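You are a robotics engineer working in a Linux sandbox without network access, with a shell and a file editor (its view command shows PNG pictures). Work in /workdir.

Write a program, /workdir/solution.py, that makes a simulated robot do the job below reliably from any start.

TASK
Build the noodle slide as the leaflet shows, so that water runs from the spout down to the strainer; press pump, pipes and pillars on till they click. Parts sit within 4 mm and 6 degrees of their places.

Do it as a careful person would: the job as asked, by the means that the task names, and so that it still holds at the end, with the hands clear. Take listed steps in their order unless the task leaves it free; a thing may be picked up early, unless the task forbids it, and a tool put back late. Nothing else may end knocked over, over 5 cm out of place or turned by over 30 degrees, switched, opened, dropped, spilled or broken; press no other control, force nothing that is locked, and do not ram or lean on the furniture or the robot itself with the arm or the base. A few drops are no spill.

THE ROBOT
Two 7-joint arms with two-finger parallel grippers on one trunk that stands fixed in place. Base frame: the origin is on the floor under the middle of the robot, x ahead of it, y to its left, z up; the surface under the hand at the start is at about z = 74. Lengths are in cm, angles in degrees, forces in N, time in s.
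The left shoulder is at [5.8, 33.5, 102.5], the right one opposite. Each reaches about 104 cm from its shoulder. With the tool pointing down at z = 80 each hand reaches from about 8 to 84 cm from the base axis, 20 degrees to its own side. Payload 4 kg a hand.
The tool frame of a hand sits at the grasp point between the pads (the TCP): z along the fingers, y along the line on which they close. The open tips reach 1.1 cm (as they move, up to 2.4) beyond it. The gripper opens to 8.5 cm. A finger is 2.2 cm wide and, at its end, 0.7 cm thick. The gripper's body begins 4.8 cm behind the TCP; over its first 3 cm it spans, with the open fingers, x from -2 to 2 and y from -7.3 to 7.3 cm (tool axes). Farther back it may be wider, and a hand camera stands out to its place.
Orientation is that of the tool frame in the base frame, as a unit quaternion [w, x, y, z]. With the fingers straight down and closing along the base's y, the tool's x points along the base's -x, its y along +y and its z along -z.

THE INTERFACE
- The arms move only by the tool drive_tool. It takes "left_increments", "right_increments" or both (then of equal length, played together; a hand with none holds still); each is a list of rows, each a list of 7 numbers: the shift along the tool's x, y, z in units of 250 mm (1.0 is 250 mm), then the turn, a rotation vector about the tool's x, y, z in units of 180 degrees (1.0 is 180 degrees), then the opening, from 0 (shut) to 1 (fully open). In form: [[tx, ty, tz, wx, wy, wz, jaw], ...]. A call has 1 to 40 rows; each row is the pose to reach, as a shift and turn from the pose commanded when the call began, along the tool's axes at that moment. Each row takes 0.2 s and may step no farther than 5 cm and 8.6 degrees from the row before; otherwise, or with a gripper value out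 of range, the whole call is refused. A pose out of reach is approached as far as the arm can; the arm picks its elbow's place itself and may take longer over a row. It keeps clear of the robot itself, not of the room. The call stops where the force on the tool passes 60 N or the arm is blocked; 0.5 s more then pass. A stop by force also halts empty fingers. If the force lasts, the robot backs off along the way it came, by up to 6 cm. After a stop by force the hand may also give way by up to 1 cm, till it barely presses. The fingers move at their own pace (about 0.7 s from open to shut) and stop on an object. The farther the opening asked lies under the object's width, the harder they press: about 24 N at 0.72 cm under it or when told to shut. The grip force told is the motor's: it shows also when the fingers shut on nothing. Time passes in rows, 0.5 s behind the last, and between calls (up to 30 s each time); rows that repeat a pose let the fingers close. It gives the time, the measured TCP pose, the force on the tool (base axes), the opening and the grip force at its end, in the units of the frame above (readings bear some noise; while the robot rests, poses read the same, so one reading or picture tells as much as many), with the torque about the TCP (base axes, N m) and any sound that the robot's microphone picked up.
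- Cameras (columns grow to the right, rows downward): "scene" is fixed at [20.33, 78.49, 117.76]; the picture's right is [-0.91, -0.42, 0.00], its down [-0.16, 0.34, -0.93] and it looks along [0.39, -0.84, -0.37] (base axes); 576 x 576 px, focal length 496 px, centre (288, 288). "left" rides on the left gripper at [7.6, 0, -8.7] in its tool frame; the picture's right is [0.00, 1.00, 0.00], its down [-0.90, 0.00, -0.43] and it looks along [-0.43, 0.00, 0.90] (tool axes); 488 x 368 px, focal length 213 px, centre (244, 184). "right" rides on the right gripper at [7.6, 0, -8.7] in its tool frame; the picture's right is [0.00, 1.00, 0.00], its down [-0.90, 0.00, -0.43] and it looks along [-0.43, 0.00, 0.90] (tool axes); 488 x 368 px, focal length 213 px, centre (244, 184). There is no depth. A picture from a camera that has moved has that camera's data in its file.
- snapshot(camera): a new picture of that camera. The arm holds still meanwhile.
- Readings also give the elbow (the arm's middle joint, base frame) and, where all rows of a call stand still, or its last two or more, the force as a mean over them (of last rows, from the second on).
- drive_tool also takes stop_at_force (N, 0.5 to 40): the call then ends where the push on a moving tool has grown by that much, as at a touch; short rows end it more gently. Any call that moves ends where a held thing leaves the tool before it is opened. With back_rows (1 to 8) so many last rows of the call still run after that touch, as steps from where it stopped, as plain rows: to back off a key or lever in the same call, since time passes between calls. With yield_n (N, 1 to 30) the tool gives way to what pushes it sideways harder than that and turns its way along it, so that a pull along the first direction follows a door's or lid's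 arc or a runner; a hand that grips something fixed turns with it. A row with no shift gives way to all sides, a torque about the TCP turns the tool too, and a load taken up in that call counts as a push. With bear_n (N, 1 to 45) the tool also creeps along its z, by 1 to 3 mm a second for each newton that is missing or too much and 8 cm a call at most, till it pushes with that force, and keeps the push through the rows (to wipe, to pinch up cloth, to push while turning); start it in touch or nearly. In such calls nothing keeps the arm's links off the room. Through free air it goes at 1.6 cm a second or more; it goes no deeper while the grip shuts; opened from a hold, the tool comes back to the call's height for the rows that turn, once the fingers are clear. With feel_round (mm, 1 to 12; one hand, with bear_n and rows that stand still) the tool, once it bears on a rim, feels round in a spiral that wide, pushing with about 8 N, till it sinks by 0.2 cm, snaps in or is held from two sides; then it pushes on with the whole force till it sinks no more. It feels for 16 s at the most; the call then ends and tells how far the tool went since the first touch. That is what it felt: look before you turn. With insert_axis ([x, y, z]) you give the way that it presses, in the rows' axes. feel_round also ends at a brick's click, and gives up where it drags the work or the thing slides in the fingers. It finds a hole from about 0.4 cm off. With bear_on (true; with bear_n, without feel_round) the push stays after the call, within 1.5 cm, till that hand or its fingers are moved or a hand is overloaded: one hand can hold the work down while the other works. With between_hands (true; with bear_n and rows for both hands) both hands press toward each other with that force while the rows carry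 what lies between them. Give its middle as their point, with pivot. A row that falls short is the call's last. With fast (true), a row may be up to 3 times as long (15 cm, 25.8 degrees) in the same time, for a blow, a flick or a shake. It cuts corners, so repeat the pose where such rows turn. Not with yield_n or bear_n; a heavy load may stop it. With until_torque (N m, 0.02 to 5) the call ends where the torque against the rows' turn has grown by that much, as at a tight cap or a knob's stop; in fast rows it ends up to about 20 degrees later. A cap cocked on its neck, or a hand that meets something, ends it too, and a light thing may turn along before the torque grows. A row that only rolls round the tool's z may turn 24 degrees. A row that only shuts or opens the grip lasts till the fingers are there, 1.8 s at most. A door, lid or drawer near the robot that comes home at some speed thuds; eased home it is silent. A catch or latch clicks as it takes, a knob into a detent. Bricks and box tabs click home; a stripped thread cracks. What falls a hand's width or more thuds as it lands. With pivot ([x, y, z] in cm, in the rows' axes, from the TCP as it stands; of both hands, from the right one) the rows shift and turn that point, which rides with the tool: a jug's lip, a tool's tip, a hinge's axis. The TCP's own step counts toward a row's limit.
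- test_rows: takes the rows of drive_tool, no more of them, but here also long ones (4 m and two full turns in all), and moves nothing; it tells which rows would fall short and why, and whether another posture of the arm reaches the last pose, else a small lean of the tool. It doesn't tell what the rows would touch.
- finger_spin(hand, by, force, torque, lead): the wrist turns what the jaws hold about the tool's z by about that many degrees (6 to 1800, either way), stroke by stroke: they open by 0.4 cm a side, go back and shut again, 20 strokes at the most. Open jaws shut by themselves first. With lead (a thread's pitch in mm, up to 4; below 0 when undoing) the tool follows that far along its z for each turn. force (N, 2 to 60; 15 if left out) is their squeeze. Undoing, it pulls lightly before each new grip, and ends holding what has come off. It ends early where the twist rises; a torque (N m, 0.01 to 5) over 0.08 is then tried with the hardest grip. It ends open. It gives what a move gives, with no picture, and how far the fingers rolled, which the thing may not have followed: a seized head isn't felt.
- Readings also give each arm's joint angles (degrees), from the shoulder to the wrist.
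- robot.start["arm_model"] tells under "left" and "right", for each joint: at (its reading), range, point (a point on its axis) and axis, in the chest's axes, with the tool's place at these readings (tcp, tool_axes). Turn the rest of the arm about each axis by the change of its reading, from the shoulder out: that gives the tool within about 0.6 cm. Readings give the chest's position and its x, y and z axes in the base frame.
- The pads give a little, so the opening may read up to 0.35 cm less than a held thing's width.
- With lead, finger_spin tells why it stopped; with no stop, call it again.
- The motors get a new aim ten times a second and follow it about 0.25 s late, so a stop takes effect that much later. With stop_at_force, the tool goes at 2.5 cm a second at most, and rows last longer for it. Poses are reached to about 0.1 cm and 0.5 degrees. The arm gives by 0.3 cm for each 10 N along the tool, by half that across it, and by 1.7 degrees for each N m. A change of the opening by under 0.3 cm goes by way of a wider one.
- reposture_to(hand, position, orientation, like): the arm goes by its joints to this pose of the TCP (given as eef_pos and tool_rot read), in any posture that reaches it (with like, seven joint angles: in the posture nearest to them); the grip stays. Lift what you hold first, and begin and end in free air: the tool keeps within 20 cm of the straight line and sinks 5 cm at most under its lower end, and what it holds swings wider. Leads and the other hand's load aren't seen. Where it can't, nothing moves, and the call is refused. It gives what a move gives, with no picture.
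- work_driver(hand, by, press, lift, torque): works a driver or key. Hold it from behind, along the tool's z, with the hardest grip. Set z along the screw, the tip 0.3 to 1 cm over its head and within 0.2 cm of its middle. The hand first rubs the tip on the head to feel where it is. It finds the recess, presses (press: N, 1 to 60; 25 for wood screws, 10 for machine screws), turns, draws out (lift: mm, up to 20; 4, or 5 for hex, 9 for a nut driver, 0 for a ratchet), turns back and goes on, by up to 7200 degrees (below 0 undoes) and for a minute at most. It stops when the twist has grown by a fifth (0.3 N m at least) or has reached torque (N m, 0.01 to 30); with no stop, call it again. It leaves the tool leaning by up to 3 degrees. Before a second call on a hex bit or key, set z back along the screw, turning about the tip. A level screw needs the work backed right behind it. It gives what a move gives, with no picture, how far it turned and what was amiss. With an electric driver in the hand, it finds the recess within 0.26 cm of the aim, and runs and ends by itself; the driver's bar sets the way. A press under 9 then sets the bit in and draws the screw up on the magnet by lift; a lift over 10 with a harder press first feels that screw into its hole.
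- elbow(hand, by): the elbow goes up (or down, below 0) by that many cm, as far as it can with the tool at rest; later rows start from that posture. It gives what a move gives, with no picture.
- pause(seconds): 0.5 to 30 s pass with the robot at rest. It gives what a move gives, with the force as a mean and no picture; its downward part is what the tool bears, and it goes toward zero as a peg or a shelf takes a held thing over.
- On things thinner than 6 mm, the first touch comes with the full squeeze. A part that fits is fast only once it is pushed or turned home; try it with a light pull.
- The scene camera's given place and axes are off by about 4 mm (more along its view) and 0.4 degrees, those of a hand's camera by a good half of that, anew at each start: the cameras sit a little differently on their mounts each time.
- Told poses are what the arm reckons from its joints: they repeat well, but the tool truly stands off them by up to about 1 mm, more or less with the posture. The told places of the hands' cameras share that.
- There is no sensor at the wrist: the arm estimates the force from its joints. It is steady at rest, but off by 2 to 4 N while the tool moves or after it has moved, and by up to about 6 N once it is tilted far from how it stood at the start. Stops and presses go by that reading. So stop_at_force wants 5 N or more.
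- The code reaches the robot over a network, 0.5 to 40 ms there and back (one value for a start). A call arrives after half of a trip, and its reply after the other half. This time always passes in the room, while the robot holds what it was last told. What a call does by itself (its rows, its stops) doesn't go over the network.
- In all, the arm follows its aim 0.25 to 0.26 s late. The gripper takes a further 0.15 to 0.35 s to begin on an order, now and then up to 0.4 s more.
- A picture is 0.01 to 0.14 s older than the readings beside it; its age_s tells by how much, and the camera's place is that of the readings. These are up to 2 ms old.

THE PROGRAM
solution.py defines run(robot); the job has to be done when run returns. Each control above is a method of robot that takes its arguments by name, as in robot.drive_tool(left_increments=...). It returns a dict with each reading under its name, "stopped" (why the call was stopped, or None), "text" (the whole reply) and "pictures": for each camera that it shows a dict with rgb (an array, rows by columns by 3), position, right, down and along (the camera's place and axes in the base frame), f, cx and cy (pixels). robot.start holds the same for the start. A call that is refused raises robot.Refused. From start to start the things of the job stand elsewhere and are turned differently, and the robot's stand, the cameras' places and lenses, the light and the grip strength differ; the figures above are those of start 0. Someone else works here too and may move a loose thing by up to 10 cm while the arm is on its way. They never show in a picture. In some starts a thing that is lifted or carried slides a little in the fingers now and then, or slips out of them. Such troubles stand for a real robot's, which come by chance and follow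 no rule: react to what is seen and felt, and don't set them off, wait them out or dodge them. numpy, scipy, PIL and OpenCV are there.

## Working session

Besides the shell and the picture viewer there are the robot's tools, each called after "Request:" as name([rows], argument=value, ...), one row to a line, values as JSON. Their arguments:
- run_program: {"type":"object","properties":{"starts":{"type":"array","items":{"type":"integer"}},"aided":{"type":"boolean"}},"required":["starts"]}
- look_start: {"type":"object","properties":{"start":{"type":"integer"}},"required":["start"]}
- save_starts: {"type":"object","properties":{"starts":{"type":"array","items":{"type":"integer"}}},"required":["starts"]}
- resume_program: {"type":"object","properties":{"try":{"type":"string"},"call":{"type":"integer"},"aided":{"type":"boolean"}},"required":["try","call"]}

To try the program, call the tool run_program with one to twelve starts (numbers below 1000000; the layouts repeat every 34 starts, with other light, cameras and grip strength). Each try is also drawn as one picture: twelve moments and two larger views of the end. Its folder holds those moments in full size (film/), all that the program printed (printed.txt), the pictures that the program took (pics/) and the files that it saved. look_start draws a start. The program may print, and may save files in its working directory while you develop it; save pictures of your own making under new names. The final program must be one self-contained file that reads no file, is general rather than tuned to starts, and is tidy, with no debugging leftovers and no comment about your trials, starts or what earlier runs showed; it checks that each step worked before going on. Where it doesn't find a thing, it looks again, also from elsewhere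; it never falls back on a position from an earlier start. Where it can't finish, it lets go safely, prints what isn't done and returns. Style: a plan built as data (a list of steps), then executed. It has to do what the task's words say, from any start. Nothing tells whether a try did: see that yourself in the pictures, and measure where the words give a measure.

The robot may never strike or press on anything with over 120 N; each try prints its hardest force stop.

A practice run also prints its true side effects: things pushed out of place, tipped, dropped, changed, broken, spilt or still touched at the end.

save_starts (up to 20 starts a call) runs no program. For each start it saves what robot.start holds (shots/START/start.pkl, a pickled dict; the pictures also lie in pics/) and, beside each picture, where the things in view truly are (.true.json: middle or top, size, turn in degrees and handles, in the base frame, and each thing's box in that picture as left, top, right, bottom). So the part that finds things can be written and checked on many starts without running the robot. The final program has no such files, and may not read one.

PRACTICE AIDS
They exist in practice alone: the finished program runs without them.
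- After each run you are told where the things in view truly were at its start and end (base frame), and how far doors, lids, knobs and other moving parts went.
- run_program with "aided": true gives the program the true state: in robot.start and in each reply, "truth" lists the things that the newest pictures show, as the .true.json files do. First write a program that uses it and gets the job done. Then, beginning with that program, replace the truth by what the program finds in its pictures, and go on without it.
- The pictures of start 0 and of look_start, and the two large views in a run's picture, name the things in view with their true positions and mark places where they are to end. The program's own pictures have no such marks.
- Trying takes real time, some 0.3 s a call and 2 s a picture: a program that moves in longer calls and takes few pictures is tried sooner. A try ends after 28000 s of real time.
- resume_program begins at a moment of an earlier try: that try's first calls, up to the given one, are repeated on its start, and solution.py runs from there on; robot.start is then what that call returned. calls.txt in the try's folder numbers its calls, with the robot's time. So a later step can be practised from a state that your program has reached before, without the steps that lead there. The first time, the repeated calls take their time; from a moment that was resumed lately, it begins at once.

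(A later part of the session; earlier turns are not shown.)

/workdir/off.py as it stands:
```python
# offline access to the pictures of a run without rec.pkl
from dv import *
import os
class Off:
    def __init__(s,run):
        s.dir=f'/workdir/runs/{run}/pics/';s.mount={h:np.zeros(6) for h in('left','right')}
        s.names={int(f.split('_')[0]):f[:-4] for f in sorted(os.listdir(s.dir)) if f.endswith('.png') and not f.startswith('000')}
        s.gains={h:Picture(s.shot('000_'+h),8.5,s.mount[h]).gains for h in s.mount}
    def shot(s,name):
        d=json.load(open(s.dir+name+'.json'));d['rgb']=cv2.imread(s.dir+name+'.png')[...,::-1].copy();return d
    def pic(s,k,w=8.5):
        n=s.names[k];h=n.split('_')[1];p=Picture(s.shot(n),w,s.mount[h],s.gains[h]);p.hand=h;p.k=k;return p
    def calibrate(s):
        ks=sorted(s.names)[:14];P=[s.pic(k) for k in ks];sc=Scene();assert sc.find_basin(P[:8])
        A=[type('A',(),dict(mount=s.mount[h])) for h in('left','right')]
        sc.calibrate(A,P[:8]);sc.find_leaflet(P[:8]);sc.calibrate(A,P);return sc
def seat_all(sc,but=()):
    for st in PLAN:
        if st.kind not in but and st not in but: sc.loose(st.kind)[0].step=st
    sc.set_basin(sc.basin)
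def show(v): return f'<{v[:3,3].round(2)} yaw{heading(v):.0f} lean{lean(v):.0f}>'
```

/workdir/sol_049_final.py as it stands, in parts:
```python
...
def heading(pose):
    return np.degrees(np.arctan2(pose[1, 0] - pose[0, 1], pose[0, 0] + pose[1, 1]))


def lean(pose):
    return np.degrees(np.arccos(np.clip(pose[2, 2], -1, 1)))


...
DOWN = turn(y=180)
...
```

Request:
run_program(starts=[60,61,62,63,64,65,66,67,88,89,90,91])

```text
start 60: the program ran to its end; ended at 609 s after 368 calls; force stops 0; side effects: none; picture: runs/050_start60/film.png
truly, at the start (base frame, cm): green chute middle [36.3, 28.7, 76.4], turned -97.0 degrees; green chute middle [45.4, 22.9, 76.4], turned 93.0 degrees; green chute middle [55.1, 28.3, 76.4], turned 98.0 degrees; green chute middle [82.6, 21.5, 76.4], turned -54.0 degrees; blue filter sleeve middle [31.6, -17.2, 75.4], turned -73.0 degrees; water spout middle [32.0, 1.1, 75.6], turned 99.0 degrees; noodle strainer middle [56.5, -27.7, 76.0], turned -108.0 degrees; red relish pot middle [41.0, -24.7, 76.0], turned 119.0 degrees; red relish pot middle [42.7, -34.6, 76.0], turned 21.0 degrees; red pillar middle [69.8, -11.8, 82.4], turned 25.0 degrees; yellow pillar middle [72.0, -46.7, 80.4], turned -2.0 degrees; blue pillar middle [56.6, -45.6, 78.4], turned -175.0 degrees; white pillar middle [70.4, -3.5, 76.4], turned -36.0 degrees; little white pump middle [42.5, -52.6, 76.4], turned 145.0 degrees; long green pipe middle [52.2, -40.5, 79.9], turned -112.0 degrees; short brown pipe middle [71.0, -17.8, 78.3], turned 44.0 degrees
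truly, at the end (base frame, cm): green chute middle [42.9, -1.3, 92.4], turned -90.0 degrees; green chute middle [53.2, 5.5, 80.4], turned 179.0 degrees; green chute middle [59.9, -4.7, 84.4], turned 90.0 degrees; green chute middle [49.7, -11.5, 88.4], turned 0.0 degrees; blue filter sleeve middle [47.0, 1.5, 76.0], turned -41.0 degrees; water spout middle [45.3, 3.2, 97.2], turned 134.0 degrees; noodle strainer middle [42.3, 6.6, 76.6], turned -156.0 degrees; red relish pot middle [49.3, -5.6, 76.6], turned 136.0 degrees; red relish pot middle [54.8, -3.3, 76.6], turned 51.0 degrees; red pillar middle [42.9, -1.4, 83.0], turned 0.0 degrees; yellow pillar middle [49.8, -11.5, 81.0], turned 0.0 degrees; blue pillar middle [59.9, -4.6, 79.0], turned -179.0 degrees; white pillar middle [53.1, 5.5, 77.0], turned -1.0 degrees; little white pump middle [46.9, 1.5, 77.0], turned 157.0 degrees; long green pipe middle [46.9, 1.5, 83.9], turned -58.0 degrees; short brown pipe middle [46.9, 1.5, 92.7], turned 18.0 degrees

start 61: the program ran to its end; ended at 689 s after 407 calls; force stops 0; side effects: none; picture: runs/050_start61/film.png
truly, at the start (base frame, cm): green chute middle [40.8, 35.0, 76.4], turned -89.0 degrees; green chute middle [47.2, 30.4, 76.4], turned -89.0 degrees; green chute middle [56.4, 32.4, 76.4], turned -74.0 degrees; green chute middle [67.1, 36.4, 76.4], turned -92.0 degrees; blue filter sleeve middle [39.8, -36.2, 75.4], turned 9.0 degrees; water spout middle [32.2, 27.5, 75.6], turned -178.0 degrees; noodle strainer middle [48.5, -21.2, 76.0], turned 129.0 degrees; red relish pot middle [74.7, -27.8, 76.0], turned 29.0 degrees; red relish pot middle [49.5, -33.2, 76.0], turned -44.0 degrees; red pillar middle [60.7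, -41.5, 82.4], turned -109.0 degrees; yellow pillar middle [33.8, -29.5, 80.4], turned -161.0 degrees; blue pillar middle [51.5, -46.6, 78.4], turned 87.0 degrees; white pillar middle [61.1, -18.6, 76.4], turned 111.0 degrees; little white pump middle [33.2, 4.3, 76.4], turned 51.0 degrees; long green pipe middle [62.7, -26.1, 79.9], turned -67.0 degrees; short brown pipe middle [33.9, -12.0, 78.3], turned 133.0 degrees
truly, at the end (base frame, cm): green chute middle [43.0, 3.7, 92.4], turned -90.0 degrees; green chute middle [49.8, -6.5, 88.4], turned 0.0 degrees; green chute middle [60.0, 0.3, 84.4], turned 90.0 degrees; green chute middle [53.2, 10.5, 80.4], turned -180.0 degrees; blue filter sleeve middle [47.1, 6.5, 76.0], turned 55.0 degrees; water spout middle [45.3, 8.1, 97.2], turned 135.0 degrees; noodle strainer middle [42.3, 11.5, 76.6], turned 135.0 degrees; red relish pot middle [49.3, -0.6, 76.6], turned 77.0 degrees; red relish pot middle [55.0, 1.6, 76.6], turned -20.0 degrees; red pillar middle [43.0, 3.6, 83.0], turned -90.0 degrees; yellow pillar middle [49.9, -6.5, 81.0], turned -180.0 degrees; blue pillar middle [60.0, 0.4, 79.0], turned 90.0 degrees; white pillar middle [53.1, 10.5, 77.0], turned 180.0 degrees; little white pump middle [47.0, 6.5, 77.0], turned 53.0 degrees; long green pipe middle [47.0, 6.5, 83.9], turned -30.0 degrees; short brown pipe middle [47.0, 6.5, 92.7], turned 154.0 degrees
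press the white pillar onto the white peg: the white pillar isn't where it was

start 62: the program ran to its end; ended at 748 s after 426 calls; force stops 0; side effects: none; picture: runs/050_start62/film.png
truly, at the start (base frame, cm): green chute middle [44.6, 31.6, 76.4], turned -92.0 degrees; green chute middle [54.1, 32.1, 76.4], turned 86.0 degrees; green chute middle [61.2, 30.6, 76.4], turned -90.0 degrees; green chute middle [79.1, 33.6, 76.4], turned -27.0 degrees; blue filter sleeve middle [46.6, -45.1, 75.4], turned 110.0 degrees; water spout middle [37.6, 23.1, 75.6], turned -72.0 degrees; noodle strainer middle [44.5, -20.4, 76.0], turned -179.0 degrees; red relish pot middle [45.8, -30.3, 76.0], turned -104.0 degrees; red relish pot middle [37.7, -33.4, 76.0], turned 149.0 degrees; red pillar middle [69.9, -24.6, 82.4], turned -169.0 degrees; yellow pillar middle [79.9, -37.9, 80.4], turned -108.0 degrees; blue pillar middle [63.2, -21.5, 78.4], turned 108.0 degrees; white pillar middle [66.6, -36.6, 76.4], turned 28.0 degrees; little white pump middle [53.3, -42.9, 76.4], turned -79.0 degrees; long green pipe middle [56.5, -35.4, 79.9], turned -103.0 degrees; short brown pipe middle [69.7, -17.0, 78.3], turned -170.0 degrees
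truly, at the end (base frame, cm): green chute middle [58.2, 10.4, 80.4], turned 180.0 degrees; green chute middle [48.0, 3.6, 92.4], turned -90.0 degrees; green chute middle [54.8, -6.6, 88.4], turned 0.0 degrees; green chute middle [64.9, 0.2, 84.4], turned 90.0 degrees; blue filter sleeve middle [52.0, 6.4, 76.0], turned 167.0 degrees; water spout middle [50.3, 8.1, 97.2], turned 135.0 degrees; noodle strainer middle [47.3, 11.4, 76.6], turned -177.0 degrees; red relish pot middle [54.3, -0.7, 76.6], turned -53.0 degrees; red relish pot middle [59.9, 1.6, 76.6], turned 176.0 degrees; red pillar middle [48.0, 3.5, 83.0], turned -180.0 degrees; yellow pillar middle [54.9, -6.6, 81.0], turned -90.0 degrees; blue pillar middle [65.0, 0.3, 79.0], turned 90.0 degrees; white pillar middle [58.1, 10.4, 77.0], turned 0.0 degrees; little white pump middle [52.0, 6.4, 77.0], turned -96.0 degrees; long green pipe middle [52.0, 6.4, 83.9], turned -61.0 degrees; short brown pipe middle [52.0, 6.4, 92.7], turned 133.0 degrees
press the red pillar onto the red peg: the red pillar slipped out of the fingers
press the red pillar onto the red peg: the red pillar slipped out of the fingers

start 63: the program ran to its end; ended at 633 s after 370 calls; force stops 0; side effects: none; picture: runs/050_start63/film.png
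truly, at the start (base frame, cm): green chute middle [41.8, 32.5, 76.4], turned -92.0 degrees; green chute middle [54.7, 21.8, 76.4], turned 91.0 degrees; green chute middle [61.6, 19.1, 76.4], turned -86.0 degrees; green chute middle [75.6, 29.3, 76.4], turned 13.0 degrees; blue filter sleeve middle [34.3, -9.6, 75.4], turned 46.0 degrees; water spout middle [40.3, 16.9, 75.6], turned 70.0 degrees; noodle strainer middle [47.5, -30.5, 76.0], turned -77.0 degrees; red relish pot middle [58.8, -49.9, 76.0], turned 71.0 degrees; red relish pot middle [46.8, -42.9, 76.0], turned 105.0 degrees; red pillar middle [76.9, -41.5, 82.4], turned 30.0 degrees; yellow pillar middle [58.3, -28.2, 80.4], turned -110.0 degrees; blue pillar middle [67.6, -47.9, 78.4], turned 127.0 degrees; white pillar middle [50.0, -58.7, 76.4], turned 61.0 degrees; little white pump middle [56.6, -36.7, 76.4], turned 1.0 degrees; long green pipe middle [65.1, -41.2, 79.9], turned -95.0 degrees; short brown pipe middle [62.5, -33.8, 78.3], turned -110.0 degrees
truly, at the end (base frame, cm): green chute middle [58.2, 0.4, 80.4], turned 180.0 degrees; green chute middle [48.0, -6.4, 92.4], turned -90.0 degrees; green chute middle [54.8, -16.5, 88.4], turned 1.0 degrees; green chute middle [65.0, -9.7, 84.4], turned 90.0 degrees; blue filter sleeve middle [52.0, -3.5, 76.0], turned 76.0 degrees; water spout middle [50.3, -2.0, 97.2], turned 139.0 degrees; noodle strainer middle [47.4, 1.5, 76.6], turned -98.0 degrees; red relish pot middle [54.3, -10.6, 76.6], turned 149.0 degrees; red relish pot middle [60.0, -8.4, 76.6], turned 152.0 degrees; red pillar middle [48.0, -6.4, 83.0], turned 0.0 degrees; yellow pillar middle [54.9, -16.5, 81.0], turned -90.0 degrees; blue pillar middle [65.0, -9.6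, 79.0], turned -180.0 degrees; white pillar middle [58.1, 0.5, 77.0], turned 90.0 degrees; little white pump middle [52.0, -3.5, 77.0], turned -41.0 degrees; long green pipe middle [52.0, -3.5, 83.9], turned -46.0 degrees; short brown pipe middle [52.0, -3.5, 92.7], turned -104.0 degrees

start 64: the program ran to its end; ended at 1644 s after 740 calls; force stops 0; side effects: none; picture: runs/050_start64/film.png
truly, at the start (base frame, cm): green chute middle [52.0, 17.7, 76.4], turned 86.0 degrees; green chute middle [59.9, 13.8, 76.4], turned 88.0 degrees; green chute middle [66.2, 15.6, 76.4], turned -90.0 degrees; green chute middle [86.0, 14.9, 76.4], turned -18.0 degrees; blue filter sleeve middle [50.4, -41.9, 75.4], turned -119.0 degrees; water spout middle [43.8, 18.1, 75.6], turned -48.0 degrees; noodle strainer middle [77.3, -59.2, 76.0], turned -154.0 degrees; red relish pot middle [42.6, -21.4, 76.0], turned -14.0 degrees; red relish pot middle [45.3, -53.0, 76.0], turned -100.0 degrees; red pillar middle [73.3, -42.2, 82.4], turned -106.0 degrees; yellow pillar middle [66.9, -33.2, 80.4], turned -101.0 degrees; blue pillar middle [53.6, -64.7, 78.4], turned 124.0 degrees; white pillar middle [61.5, -57.6, 76.4], turned -88.0 degrees; little white pump middle [44.6, -32.3, 76.4], turned 59.0 degrees; long green pipe middle [59.2, -40.6, 79.9], turned -57.0 degrees; short brown pipe middle [67.0, -49.4, 78.3], turned -15.0 degrees
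truly, at the end (base frame, cm): green chute middle [44.3, -38.9, 76.4], turned 0.0 degrees; green chute middle [64.0, 30.1, 76.4], turned 0.0 degrees; green chute middle [50.2, -17.4, 77.0], turned -90.0 degrees; green chute middle [59.3, 15.2, 76.4], turned 0.0 degrees; blue filter sleeve middle [56.9, -8.6, 76.0], turned -62.0 degrees; water spout middle [43.8, 18.1, 75.6], turned -48.0 degrees; noodle strainer middle [53.4, -53.9, 76.0], turned -147.0 degrees; red relish pot middle [64.8, -13.5, 76.6], turned -24.0 degrees; red relish pot middle [59.2, -15.7, 76.6], turned -92.0 degrees; red pillar middle [54.0, -23.4, 77.8], turned -93.0 degrees; yellow pillar middle [59.8, -21.6, 81.0], turned -90.0 degrees; blue pillar middle [69.9, -14.7, 79.0], turned -180.0 degrees; white pillar middle [63.0, -4.6, 77.0], turned -90.0 degrees; little white pump middle [56.9, -8.6, 77.0], turned 34.0 degrees; long green pipe middle [56.9, -8.6, 83.9], turned -25.0 degrees
set a chute on the red pillar: the chute doesn't sit right
set a chute on the white pillar: no grip on the chute was within reach
set the strainer into the large ring: the fingers missed the chute
set the strainer into the large ring: no grip on the chute was within reach
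set the strainer into the large ring: no grip on the chute was within reach
set the strainer into the large ring: the hand touched something on its way to the strainer
set the strainer into the large ring: no grip on the chute was within reach
set the strainer into the large ring: no grip on the chute was within reach
set the strainer into the large ring: the hand touched something on its way to the strainer
set the strainer into the large ring: no grip on the chute was within reach
set the strainer into the large ring: no grip on the chute was within reach
set the strainer into the large ring: no grip on the chute was within reach
set the strainer into the large ring: no grip on the chute was within reach
set the strainer into the large ring: no grip on the chute was within reach
set the strainer into the large ring: no grip on the chute was within reach
set the strainer into the large ring: the chute isn't where it was
not done: set the strainer into the large ring
not done: set a chute on the white pillar
not done: set a chute on the blue pillar
not done: set a chute on the yellow pillar
not done: set a chute on the red pillar
not done: press the brown pipe onto the green pipe
not done: set the spout on the brown pipe, over the top chute

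start 65: the program ran to its end; ended at 614 s after 362 calls; force stops 0; side effects: none; picture: runs/050_start65/film.png
truly, at the start (base frame, cm): green chute middle [47.1, 29.0, 76.4], turned -87.0 degrees; green chute middle [53.6, 30.4, 76.4], turned 90.0 degrees; green chute middle [60.7, 38.3, 76.4], turned 91.0 degrees; green chute middle [77.4, 32.1, 76.4], turned 56.0 degrees; blue filter sleeve middle [50.4, -45.0, 75.4], turned 129.0 degrees; water spout middle [36.7, 26.1, 75.6], turned 172.0 degrees; noodle strainer middle [54.5, -22.0, 76.0], turned 34.0 degrees; red relish pot middle [81.1, -30.9, 76.0], turned -30.0 degrees; red relish pot middle [61.2, -41.2, 76.0], turned 24.0 degrees; red pillar middle [70.0, -28.9, 82.4], turned -41.0 degrees; yellow pillar middle [44.5, -23.4, 80.4], turned 65.0 degrees; blue pillar middle [75.4, -16.3, 78.4], turned -46.0 degrees; white pillar middle [66.4, -18.5, 76.4], turned -57.0 degrees; little white pump middle [46.9, -33.8, 76.4], turned 80.0 degrees; long green pipe middle [55.2, -32.4, 79.9], turned -88.0 degrees; short brown pipe middle [70.4, -38.0, 78.3], turned 125.0 degrees
truly, at the end (base frame, cm): green chute middle [48.0, 3.7, 92.4], turned -90.0 degrees; green chute middle [54.8, -6.5, 88.4], turned 0.0 degrees; green chute middle [65.0, 0.3, 84.4], turned 90.0 degrees; green chute middle [58.2, 10.5, 80.4], turned 179.0 degrees; blue filter sleeve middle [52.0, 6.5, 76.0], turned -168.0 degrees; water spout middle [50.3, 8.1, 97.2], turned 135.0 degrees; noodle strainer middle [47.3, 11.5, 76.6], turned -33.0 degrees; red relish pot middle [59.9, 1.6, 76.6], turned -9.0 degrees; red relish pot middle [54.3, -0.6, 76.6], turned 87.0 degrees; red pillar middle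 [48.0, 3.6, 83.0], turned -90.0 degrees; yellow pillar middle [54.9, -6.5, 81.0], turned 90.0 degrees; blue pillar middle [65.0, 0.4, 79.0], turned -90.0 degrees; white pillar middle [58.1, 10.5, 77.0], turned -90.0 degrees; little white pump middle [52.0, 6.5, 77.0], turned 89.0 degrees; long green pipe middle [52.0, 6.5, 83.9], turned -44.0 degrees; short brown pipe middle [52.0, 6.5, 92.7], turned 131.0 degrees

start 66: the program ran to its end; ended at 642 s after 368 calls; force stops 0; side effects: none; picture: runs/050_start66/film.png
truly, at the start (base frame, cm): green chute middle [46.5, 39.8, 76.4], turned -87.0 degrees; green chute middle [53.6, 35.4, 76.4], turned 94.0 degrees; green chute middle [61.0, 34.9, 76.4], turned -88.0 degrees; green chute middle [70.9, 38.5, 76.4], turned 91.0 degrees; blue filter sleeve middle [45.5, -24.6, 75.4], turned 161.0 degrees; water spout middle [37.5, 33.9, 75.6], turned 35.0 degrees; noodle strainer middle [67.8, -19.2, 76.0], turned 158.0 degrees; red relish pot middle [42.1, -12.7, 76.0], turned 74.0 degrees; red relish pot middle [48.7, -33.0, 76.0], turned 93.0 degrees; red pillar middle [74.7, -5.1, 82.4], turned 100.0 degrees; yellow pillar middle [79.6, -18.4, 80.4], turned 22.0 degrees; blue pillar middle [49.5, -16.1, 78.4], turned 21.0 degrees; white pillar middle [66.0, -35.8, 76.4], turned 177.0 degrees; little white pump middle [34.6, 8.0, 76.4], turned -12.0 degrees; long green pipe middle [53.9, -24.3, 79.9], turned -96.0 degrees; short brown pipe middle [44.0, -41.1, 78.3], turned 74.0 degrees
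truly, at the end (base frame, cm): green chute middle [47.9, 8.7, 92.4], turned -90.0 degrees; green chute middle [54.8, -1.5, 88.4], turned 0.0 degrees; green chute middle [65.0, 5.3, 84.4], turned 90.0 degrees; green chute middle [58.1, 15.5, 80.4], turned 180.0 degrees; blue filter sleeve middle [52.0, 11.5, 76.0], turned 156.0 degrees; water spout middle [50.2, 13.1, 97.2], turned 137.0 degrees; noodle strainer middle [47.3, 16.5, 76.6], turned -75.0 degrees; red relish pot middle [54.3, 4.4, 76.6], turned 109.0 degrees; red relish pot middle [59.9, 6.6, 76.6], turned 128.0 degrees; red pillar middle [47.9, 8.6, 83.0], turned 89.0 degrees; yellow pillar middle [54.8, -1.5, 81.0], turned 0.0 degrees; blue pillar middle [64.9, 5.4, 79.0], turned 90.0 degrees; white pillar middle [58.0, 15.5, 77.0], turned 179.0 degrees; little white pump middle [51.9, 11.5, 77.0], turned -77.0 degrees; long green pipe middle [51.9, 11.5, 83.9], turned -61.0 degrees; short brown pipe middle [51.9, 11.5, 92.7], turned 79.0 degrees

start 67: the program ran to its end; ended at 611 s after 364 calls; force stops 0; side effects: none; picture: runs/050_start67/film.png
truly, at the start (base frame, cm): green chute middle [35.1, 33.1, 76.4], turned 106.0 degrees; green chute middle [50.2, 31.2, 76.4], turned 95.0 degrees; green chute middle [71.6, 23.7, 76.4], turned -88.0 degrees; green chute middle [61.2, 24.8, 76.4], turned 72.0 degrees; blue filter sleeve middle [65.8, -31.6, 75.4], turned 106.0 degrees; water spout middle [39.4, 17.8, 75.6], turned 60.0 degrees; noodle strainer middle [36.9, -32.8, 76.0], turned 85.0 degrees; red relish pot middle [62.1, -44.9, 76.0], turned 117.0 degrees; red relish pot middle [39.9, -43.5, 76.0], turned 12.0 degrees; red pillar middle [62.5, -25.1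, 82.4], turned -166.0 degrees; yellow pillar middle [49.9, -28.5, 80.4], turned 102.0 degrees; blue pillar middle [70.9, -14.5, 78.4], turned -33.0 degrees; white pillar middle [74.9, -26.9, 76.4], turned -170.0 degrees; little white pump middle [37.6, -22.8, 76.4], turned -43.0 degrees; long green pipe middle [46.5, -35.1, 79.9], turned -100.0 degrees; short brown pipe middle [32.9, -15.2, 78.3], turned -99.0 degrees
truly, at the end (base frame, cm): green chute middle [43.0, -1.3, 92.4], turned -90.0 degrees; green chute middle [53.2, 5.5, 80.4], turned 180.0 degrees; green chute middle [49.8, -11.5, 88.4], turned 0.0 degrees; green chute middle [60.0, -4.7, 84.4], turned 90.0 degrees; blue filter sleeve middle [47.1, 1.4, 76.0], turned 177.0 degrees; water spout middle [45.4, 3.2, 97.2], turned 134.0 degrees; noodle strainer middle [42.4, 6.5, 76.6], turned 83.0 degrees; red relish pot middle [49.4, -5.6, 76.6], turned -179.0 degrees; red relish pot middle [54.9, -3.4, 76.6], turned 56.0 degrees; red pillar middle [43.0, -1.4, 83.0], turned 180.0 degrees; yellow pillar middle [49.9, -11.5, 81.0], turned 90.0 degrees; blue pillar middle [60.0, -4.6, 79.0], turned -90.0 degrees; white pillar middle [53.1, 5.5, 77.0], turned 180.0 degrees; little white pump middle [47.0, 1.5, 77.0], turned -3.0 degrees; long green pipe middle [47.0, 1.5, 83.9], turned -61.0 degrees; short brown pipe middle [47.0, 1.5, 92.7], turned -56.0 degrees

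start 88: the program ran to its end; ended at 1482 s after 688 calls; force stops 0; side effects: none; picture: runs/050_start88/film.png
truly, at the start (base frame, cm): green chute middle [45.4, 19.9, 76.4], turned -90.0 degrees; green chute middle [54.5, 18.5, 76.4], turned 89.0 degrees; green chute middle [61.7, 20.4, 76.4], turned -95.0 degrees; green chute middle [79.7, 23.9, 76.4], turned 131.0 degrees; blue filter sleeve middle [45.1, -35.7, 75.4], turned -38.0 degrees; water spout middle [38.7, 18.0, 75.6], turned 74.0 degrees; noodle strainer middle [71.4, -30.8, 76.0], turned -76.0 degrees; red relish pot middle [62.3, -52.9, 76.0], turned -61.0 degrees; red relish pot middle [50.0, -52.7, 76.0], turned 68.0 degrees; red pillar middle [53.7, -37.9, 82.4], turned 145.0 degrees; yellow pillar middle [70.0, -53.0, 80.4], turned 71.0 degrees; blue pillar middle [75.9, -39.8, 78.4], turned -179.0 degrees; white pillar middle [66.1, -42.9, 76.4], turned 86.0 degrees; little white pump middle [37.2, -33.7, 76.4], turned -117.0 degrees; long green pipe middle [60.1, -41.4, 79.9], turned -74.0 degrees; short brown pipe middle [75.5, -16.1, 78.3], turned -88.0 degrees
truly, at the end (base frame, cm): green chute middle [58.2, 0.5, 80.4], turned -180.0 degrees; green chute middle [48.0, -6.3, 92.4], turned -90.0 degrees; green chute middle [54.8, -16.5, 88.4], turned 0.0 degrees; green chute middle [65.0, -9.7, 84.4], turned 90.0 degrees; blue filter sleeve middle [52.1, -3.5, 76.0], turned -49.0 degrees; water spout middle [50.4, -1.8, 97.2], turned 135.0 degrees; noodle strainer middle [47.4, 1.5, 76.6], turned -116.0 degrees; red relish pot middle [59.9, -8.4, 76.6], turned 15.0 degrees; red relish pot middle [54.3, -10.5, 76.6], turned 153.0 degrees; red pillar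 middle [48.0, -6.4, 83.0], turned 180.0 degrees; yellow pillar middle [54.9, -16.5, 81.0], turned 90.0 degrees; blue pillar middle [65.0, -9.6, 79.0], turned -180.0 degrees; white pillar middle [58.1, 0.5, 77.0], turned 89.0 degrees; little white pump middle [52.0, -3.5, 77.0], turned -132.0 degrees; long green pipe middle [52.0, -3.5, 83.9], turned -62.0 degrees; short brown pipe middle [52.0, -3.5, 92.7], turned -102.0 degrees
set a chute on the red pillar: the chute doesn't go on
set a chute on the red pillar: the chute doesn't go on
set a chute on the red pillar: the chute doesn't go on
set a chute on the red pillar: the chute doesn't go on
set a chute on the red pillar: the chute doesn't go on

start 89: the program ran to its end; ended at 647 s after 367 calls; force stops 0; side effects: none; picture: runs/050_start89/film.png
truly, at the start (base frame, cm): green chute middle [50.9, 27.6, 76.4], turned -100.0 degrees; green chute middle [59.7, 25.3, 76.4], turned 87.0 degrees; green chute middle [66.2, 25.6, 76.4], turned -90.0 degrees; green chute middle [75.1, 30.7, 76.4], turned -108.0 degrees; blue filter sleeve middle [41.8, 0.6, 75.4], turned -175.0 degrees; water spout middle [41.8, 22.9, 75.6], turned 83.0 degrees; noodle strainer middle [46.0, -28.7, 76.0], turned -132.0 degrees; red relish pot middle [91.4, -32.4, 76.0], turned -88.0 degrees; red relish pot middle [67.3, -28.9, 76.0], turned -127.0 degrees; red pillar middle [64.0, -43.8, 82.4], turned -114.0 degrees; yellow pillar middle [79.5, -25.9, 80.4], turned -175.0 degrees; blue pillar middle [51.3, -39.8, 78.4], turned 169.0 degrees; white pillar middle [82.2, -7.6, 76.4], turned -118.0 degrees; little white pump middle [44.7, -43.3, 76.4], turned -120.0 degrees; long green pipe middle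 [75.2, -34.2, 79.9], turned -83.0 degrees; short brown pipe middle [70.7, -48.0, 78.3], turned -178.0 degrees
truly, at the end (base frame, cm): green chute middle [70.0, -5.6, 84.4], turned 89.0 degrees; green chute middle [53.1, -1.9, 92.4], turned -91.0 degrees; green chute middle [59.8, -12.3, 88.4], turned -1.0 degrees; green chute middle [63.4, 4.7, 80.4], turned 179.0 degrees; blue filter sleeve middle [57.2, 0.9, 76.0], turned 171.0 degrees; water spout middle [55.5, 2.5, 97.2], turned 134.0 degrees; noodle strainer middle [52.6, 5.9, 76.6], turned 173.0 degrees; red relish pot middle [64.9, -4.2, 76.6], turned -107.0 degrees; red relish pot middle [59.4, -6.2, 76.6], turned -87.0 degrees; red pillar middle [53.1, -2.0, 83.0], turned -91.0 degrees; yellow pillar middle [59.8, -12.2, 81.0], turned 179.0 degrees; blue pillar middle [70.1, -5.5, 79.0], turned 179.0 degrees; white pillar middle [63.3, 4.7, 77.0], turned 180.0 degrees; little white pump middle [57.2, 0.8, 77.0], turned -125.0 degrees; long green pipe middle [57.2, 0.8, 83.9], turned -56.0 degrees; short brown pipe middle [57.2, 0.8, 92.7], turned -162.0 degrees

start 90: the program ran to its end; ended at 647 s after 382 calls; force stops 0; side effects: none; picture: runs/050_start90/film.png
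truly, at the start (base frame, cm): green chute middle [49.9, 17.8, 76.4], turned -88.0 degrees; green chute middle [59.5, 23.0, 76.4], turned 86.0 degrees; green chute middle [66.2, 20.6, 76.4], turned -90.0 degrees; green chute middle [77.6, 25.7, 76.4], turned 111.0 degrees; blue filter sleeve middle [42.8, -12.8, 75.4], turned 86.0 degrees; water spout middle [42.0, 16.1, 75.6], turned -51.0 degrees; noodle strainer middle [46.0, -48.6, 76.0], turned -77.0 degrees; red relish pot middle [52.4, -29.3, 76.0], turned 41.0 degrees; red relish pot middle [57.3, -39.0, 76.0], turned -66.0 degrees; red pillar middle [71.0, -38.1, 82.4], turned -114.0 degrees; yellow pillar middle [41.9, -25.7, 80.4], turned 70.0 degrees; blue pillar middle [84.8, -38.9, 78.4], turned 54.0 degrees; white pillar middle [67.5, -29.9, 76.4], turned -69.0 degrees; little white pump middle [49.0, -36.6, 76.4], turned -166.0 degrees; long green pipe middle [71.5, -45.7, 79.9], turned -78.0 degrees; short brown pipe middle [42.9, -19.9, 78.3], turned 120.0 degrees
truly, at the end (base frame, cm): green chute middle [63.2, 0.5, 80.4], turned -180.0 degrees; green chute middle [53.0, -6.3, 92.4], turned -90.0 degrees; green chute middle [59.8, -16.5, 88.4], turned 0.0 degrees; green chute middle [70.0, -9.7, 84.4], turned 90.0 degrees; blue filter sleeve middle [57.0, -3.4, 76.0], turned 83.0 degrees; water spout middle [55.4, -1.8, 97.2], turned 135.0 degrees; noodle strainer middle [52.3, 1.6, 76.6], turned -106.0 degrees; red relish pot middle [65.0, -8.4, 76.6], turned 73.0 degrees; red relish pot middle [59.3, -10.5, 76.6], turned -7.0 degrees; red pillar middle [53.0, -6.4, 83.0], turned -90.0 degrees; yellow pillar middle [59.9, -16.5, 81.0], turned 89.0 degrees; blue pillar middle [70.0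, -9.6, 79.0], turned 90.0 degrees; white pillar middle [63.1, 0.5, 77.0], turned -180.0 degrees; little white pump middle [57.0, -3.5, 77.0], turned 164.0 degrees; long green pipe middle [57.0, -3.5, 83.9], turned -10.0 degrees; short brown pipe middle [57.0, -3.5, 92.7], turned 172.0 degrees

start 91: the program ran to its end; ended at 646 s after 371 calls; force stops 0; side effects: none; picture: runs/050_start91/film.png
truly, at the start (base frame, cm): green chute middle [32.4, 7.0, 76.4], turned -93.0 degrees; green chute middle [46.1, 28.5, 76.4], turned 106.0 degrees; green chute middle [63.1, 22.5, 76.4], turned -167.0 degrees; green chute middle [63.4, 39.8, 76.4], turned 114.0 degrees; blue filter sleeve middle [51.6, -19.1, 75.4], turned -154.0 degrees; water spout middle [47.5, 44.2, 75.6], turned 6.0 degrees; noodle strainer middle [41.5, -22.9, 76.0], turned 92.0 degrees; red relish pot middle [35.7, -32.9, 76.0], turned 38.0 degrees; red relish pot middle [31.2, -18.7, 76.0], turned -17.0 degrees; red pillar middle [63.6, -20.8, 82.4], turned 37.0 degrees; yellow pillar middle [62.7, -27.8, 80.4], turned -169.0 degrees; blue pillar middle [39.2, -42.1, 78.4], turned -75.0 degrees; white pillar middle [50.0, -37.0, 76.4], turned -45.0 degrees; little white pump middle [49.0, -49.7, 76.4], turned -179.0 degrees; long green pipe middle [55.8, -29.9, 79.9], turned -102.0 degrees; short brown pipe middle [69.1, -26.7, 78.3], turned 132.0 degrees
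truly, at the end (base frame, cm): green chute middle [49.8, -6.5, 88.4], turned 0.0 degrees; green chute middle [53.1, 10.6, 80.4], turned -180.0 degrees; green chute middle [42.9, 3.7, 92.4], turned -90.0 degrees; green chute middle [60.0, 0.3, 84.4], turned 90.0 degrees; blue filter sleeve middle [46.9, 6.6, 76.0], turned -122.0 degrees; water spout middle [45.2, 8.1, 97.2], turned 136.0 degrees; noodle strainer middle [42.3, 11.6, 76.6], turned 83.0 degrees; red relish pot middle [54.9, 1.7, 76.6], turned 74.0 degrees; red relish pot middle [49.3, -0.6, 76.6], turned 4.0 degrees; red pillar middle [42.9, 3.6, 83.0], turned 0.0 degrees; yellow pillar middle [49.8, -6.5, 81.0], turned -90.0 degrees; blue pillar middle [59.9, 0.4, 79.0], turned -90.0 degrees; white pillar middle [53.0, 10.5, 77.0], turned 0.0 degrees; little white pump middle [46.9, 6.5, 77.0], turned -179.0 degrees; long green pipe middle [46.9, 6.5, 83.9], turned -58.0 degrees; short brown pipe middle [46.9, 6.5, 92.7], turned 133.0 degrees
```

```bash
cd /workdir; export OMP_NUM_THREADS=1 OPENBLAS_NUM_THREADS=1; cat > t93.py <<'EOF'
from off import *
o=Off(sys.argv[1]);ks=[k for k in sorted(o.names) if k>=int(sys.argv[2])][:30]
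ims=[]
for k in ks:
    im=cv2.resize(cv2.imread(o.dir+o.names[k]+'.png'),(305,230),interpolation=cv2.INTER_AREA);cv2.putText(im,o.names[k],(3,14),0,.5,(0,0,255),1);ims.append(im)
    p=o.pic(k);print(k,p.hand,p.tool[:3,3].round(2),'yaw %.0f lean %.0f'%(heading(p.tool@DOWN),lean(p.tool@DOWN)))
cv2.imwrite(sys.argv[3],np.vstack([np.hstack(ims[i:i+6]) for i in range(0,30,6)]))
EOF
python t93.py 050_start64 335 v/a.png; python t93.py 050_start88 335 v/b.png
```

```text
335 left [ 57.16 -21.58  96.23] yaw -180 lean 24
338 left [66.26 15.38 84.77] yaw 90 lean 0
342 left [66.26 15.43 77.79] yaw 90 lean 0
345 left [66.28 15.41 77.78] yaw 90 lean 0
349 left [ 53.05 -11.48  97.17] yaw 90 lean 0
357 left [ 53.06 -11.39  97.3 ] yaw 90 lean 1
363 left [ 52.82 -11.75 100.36] yaw 91 lean 2
365 left [ 49.84  13.57 108.14] yaw -180 lean 25
367 left [ 72.76  13.64 107.86] yaw -180 lean 25
369 left [ 69.58  -8.36 108.04] yaw 180 lean 28
371 left [ 49.76  -0.21 107.95] yaw 180 lean 25
376 right [ 49.77 -56.43 107.86] yaw -180 lean 25
378 right [ 72.74 -56.29 107.91] yaw 180 lean 25
380 right [ 69.71 -24.4  108.05] yaw -180 lean 25
383 right [ 49.66 -32.35 107.98] yaw -180 lean 25
386 right [ 59.21 -21.66  96.59] yaw 180 lean 6
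390 right [ 59.79 -21.9   89.65] yaw -177 lean 6
392 right [ 59.8  -21.79  89.65] yaw -177 lean 6
396 right [59.34 14.97 80.64] yaw -179 lean 6
401 right [58.54 14.97 84.57] yaw -180 lean 6
407 left [ 68.15 -12.57  92.3 ] yaw -87 lean 24
411 left [ 70.01 -14.64  85.86] yaw -87 lean 24
413 left [ 69.98 -14.66  85.78] yaw -87 lean 24
417 left [64.23 30.06 80.76] yaw 179 lean 23
423 left [66.31 31.74 84.14] yaw 179 lean 24
426 left [ 53.84  22.04 108.01] yaw -180 lean 25
428 left [ 76.89  21.82 107.9 ] yaw -180 lean 25
430 left [ 73.88   0.14 107.93] yaw 180 lean 26
432 left [ 53.9    7.92 107.94] yaw -180 lean 25
436 right [ 53.75 -48.21 107.93] yaw -180 lean 25
336 left [54.41 18.67 84.81] yaw -91 lean 0
340 left [54.54 18.5  77.78] yaw -92 lean 0
342 left [54.54 18.51 77.78] yaw -92 lean 0
347 left [48.27 -4.61 97.11] yaw 90 lean 0
356 left [48.09 -4.67 97.21] yaw 89 lean 0
365 left [48.17 -4.69 97.04] yaw 89 lean 1
375 left [54.67 18.45 80.83] yaw -92 lean 1
381 left [54.52 18.6  84.76] yaw -92 lean 1
384 left [ 45.1   18.55 108.15] yaw 180 lean 25
386 left [ 68.14  18.57 108.09] yaw -180 lean 25
388 left [ 65.22  -3.21 108.01] yaw -180 lean 25
390 left [ 45.12   4.52 107.93] yaw 180 lean 25
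395 right [ 45.19 -51.25 107.93] yaw 180 lean 25
397 right [ 68.13 -51.38 107.84] yaw -180 lean 25
400 right [ 65.17 -19.45 108.02] yaw -180 lean 25
402 right [ 45.05 -27.45 108.05] yaw -180 lean 25
407 left [54.59 18.49 84.8 ] yaw -93 lean 0
411 left [54.74 18.44 77.88] yaw -93 lean 0
413 left [54.75 18.44 77.91] yaw -93 lean 0
418 left [48.12 -4.49 97.3 ] yaw 89 lean 1
427 left [48.14 -4.45 97.32] yaw 89 lean 1
435 left [48.15 -4.53 97.19] yaw 89 lean 2
445 left [54.86 18.43 80.87] yaw -93 lean 2
450 left [54.74 18.6  84.94] yaw -93 lean 2
453 left [ 49.34  26.89 108.11] yaw 180 lean 25
455 left [ 72.32  27.04 107.83] yaw -180 lean 25
457 left [ 69.34   4.88 107.96] yaw 180 lean 25
459 left [ 49.14  12.88 107.97] yaw 180 lean 25
462 right [ 49.34 -42.91 107.9 ] yaw 180 lean 25
464 right [ 72.16 -42.91 107.97] yaw -179 lean 25
```

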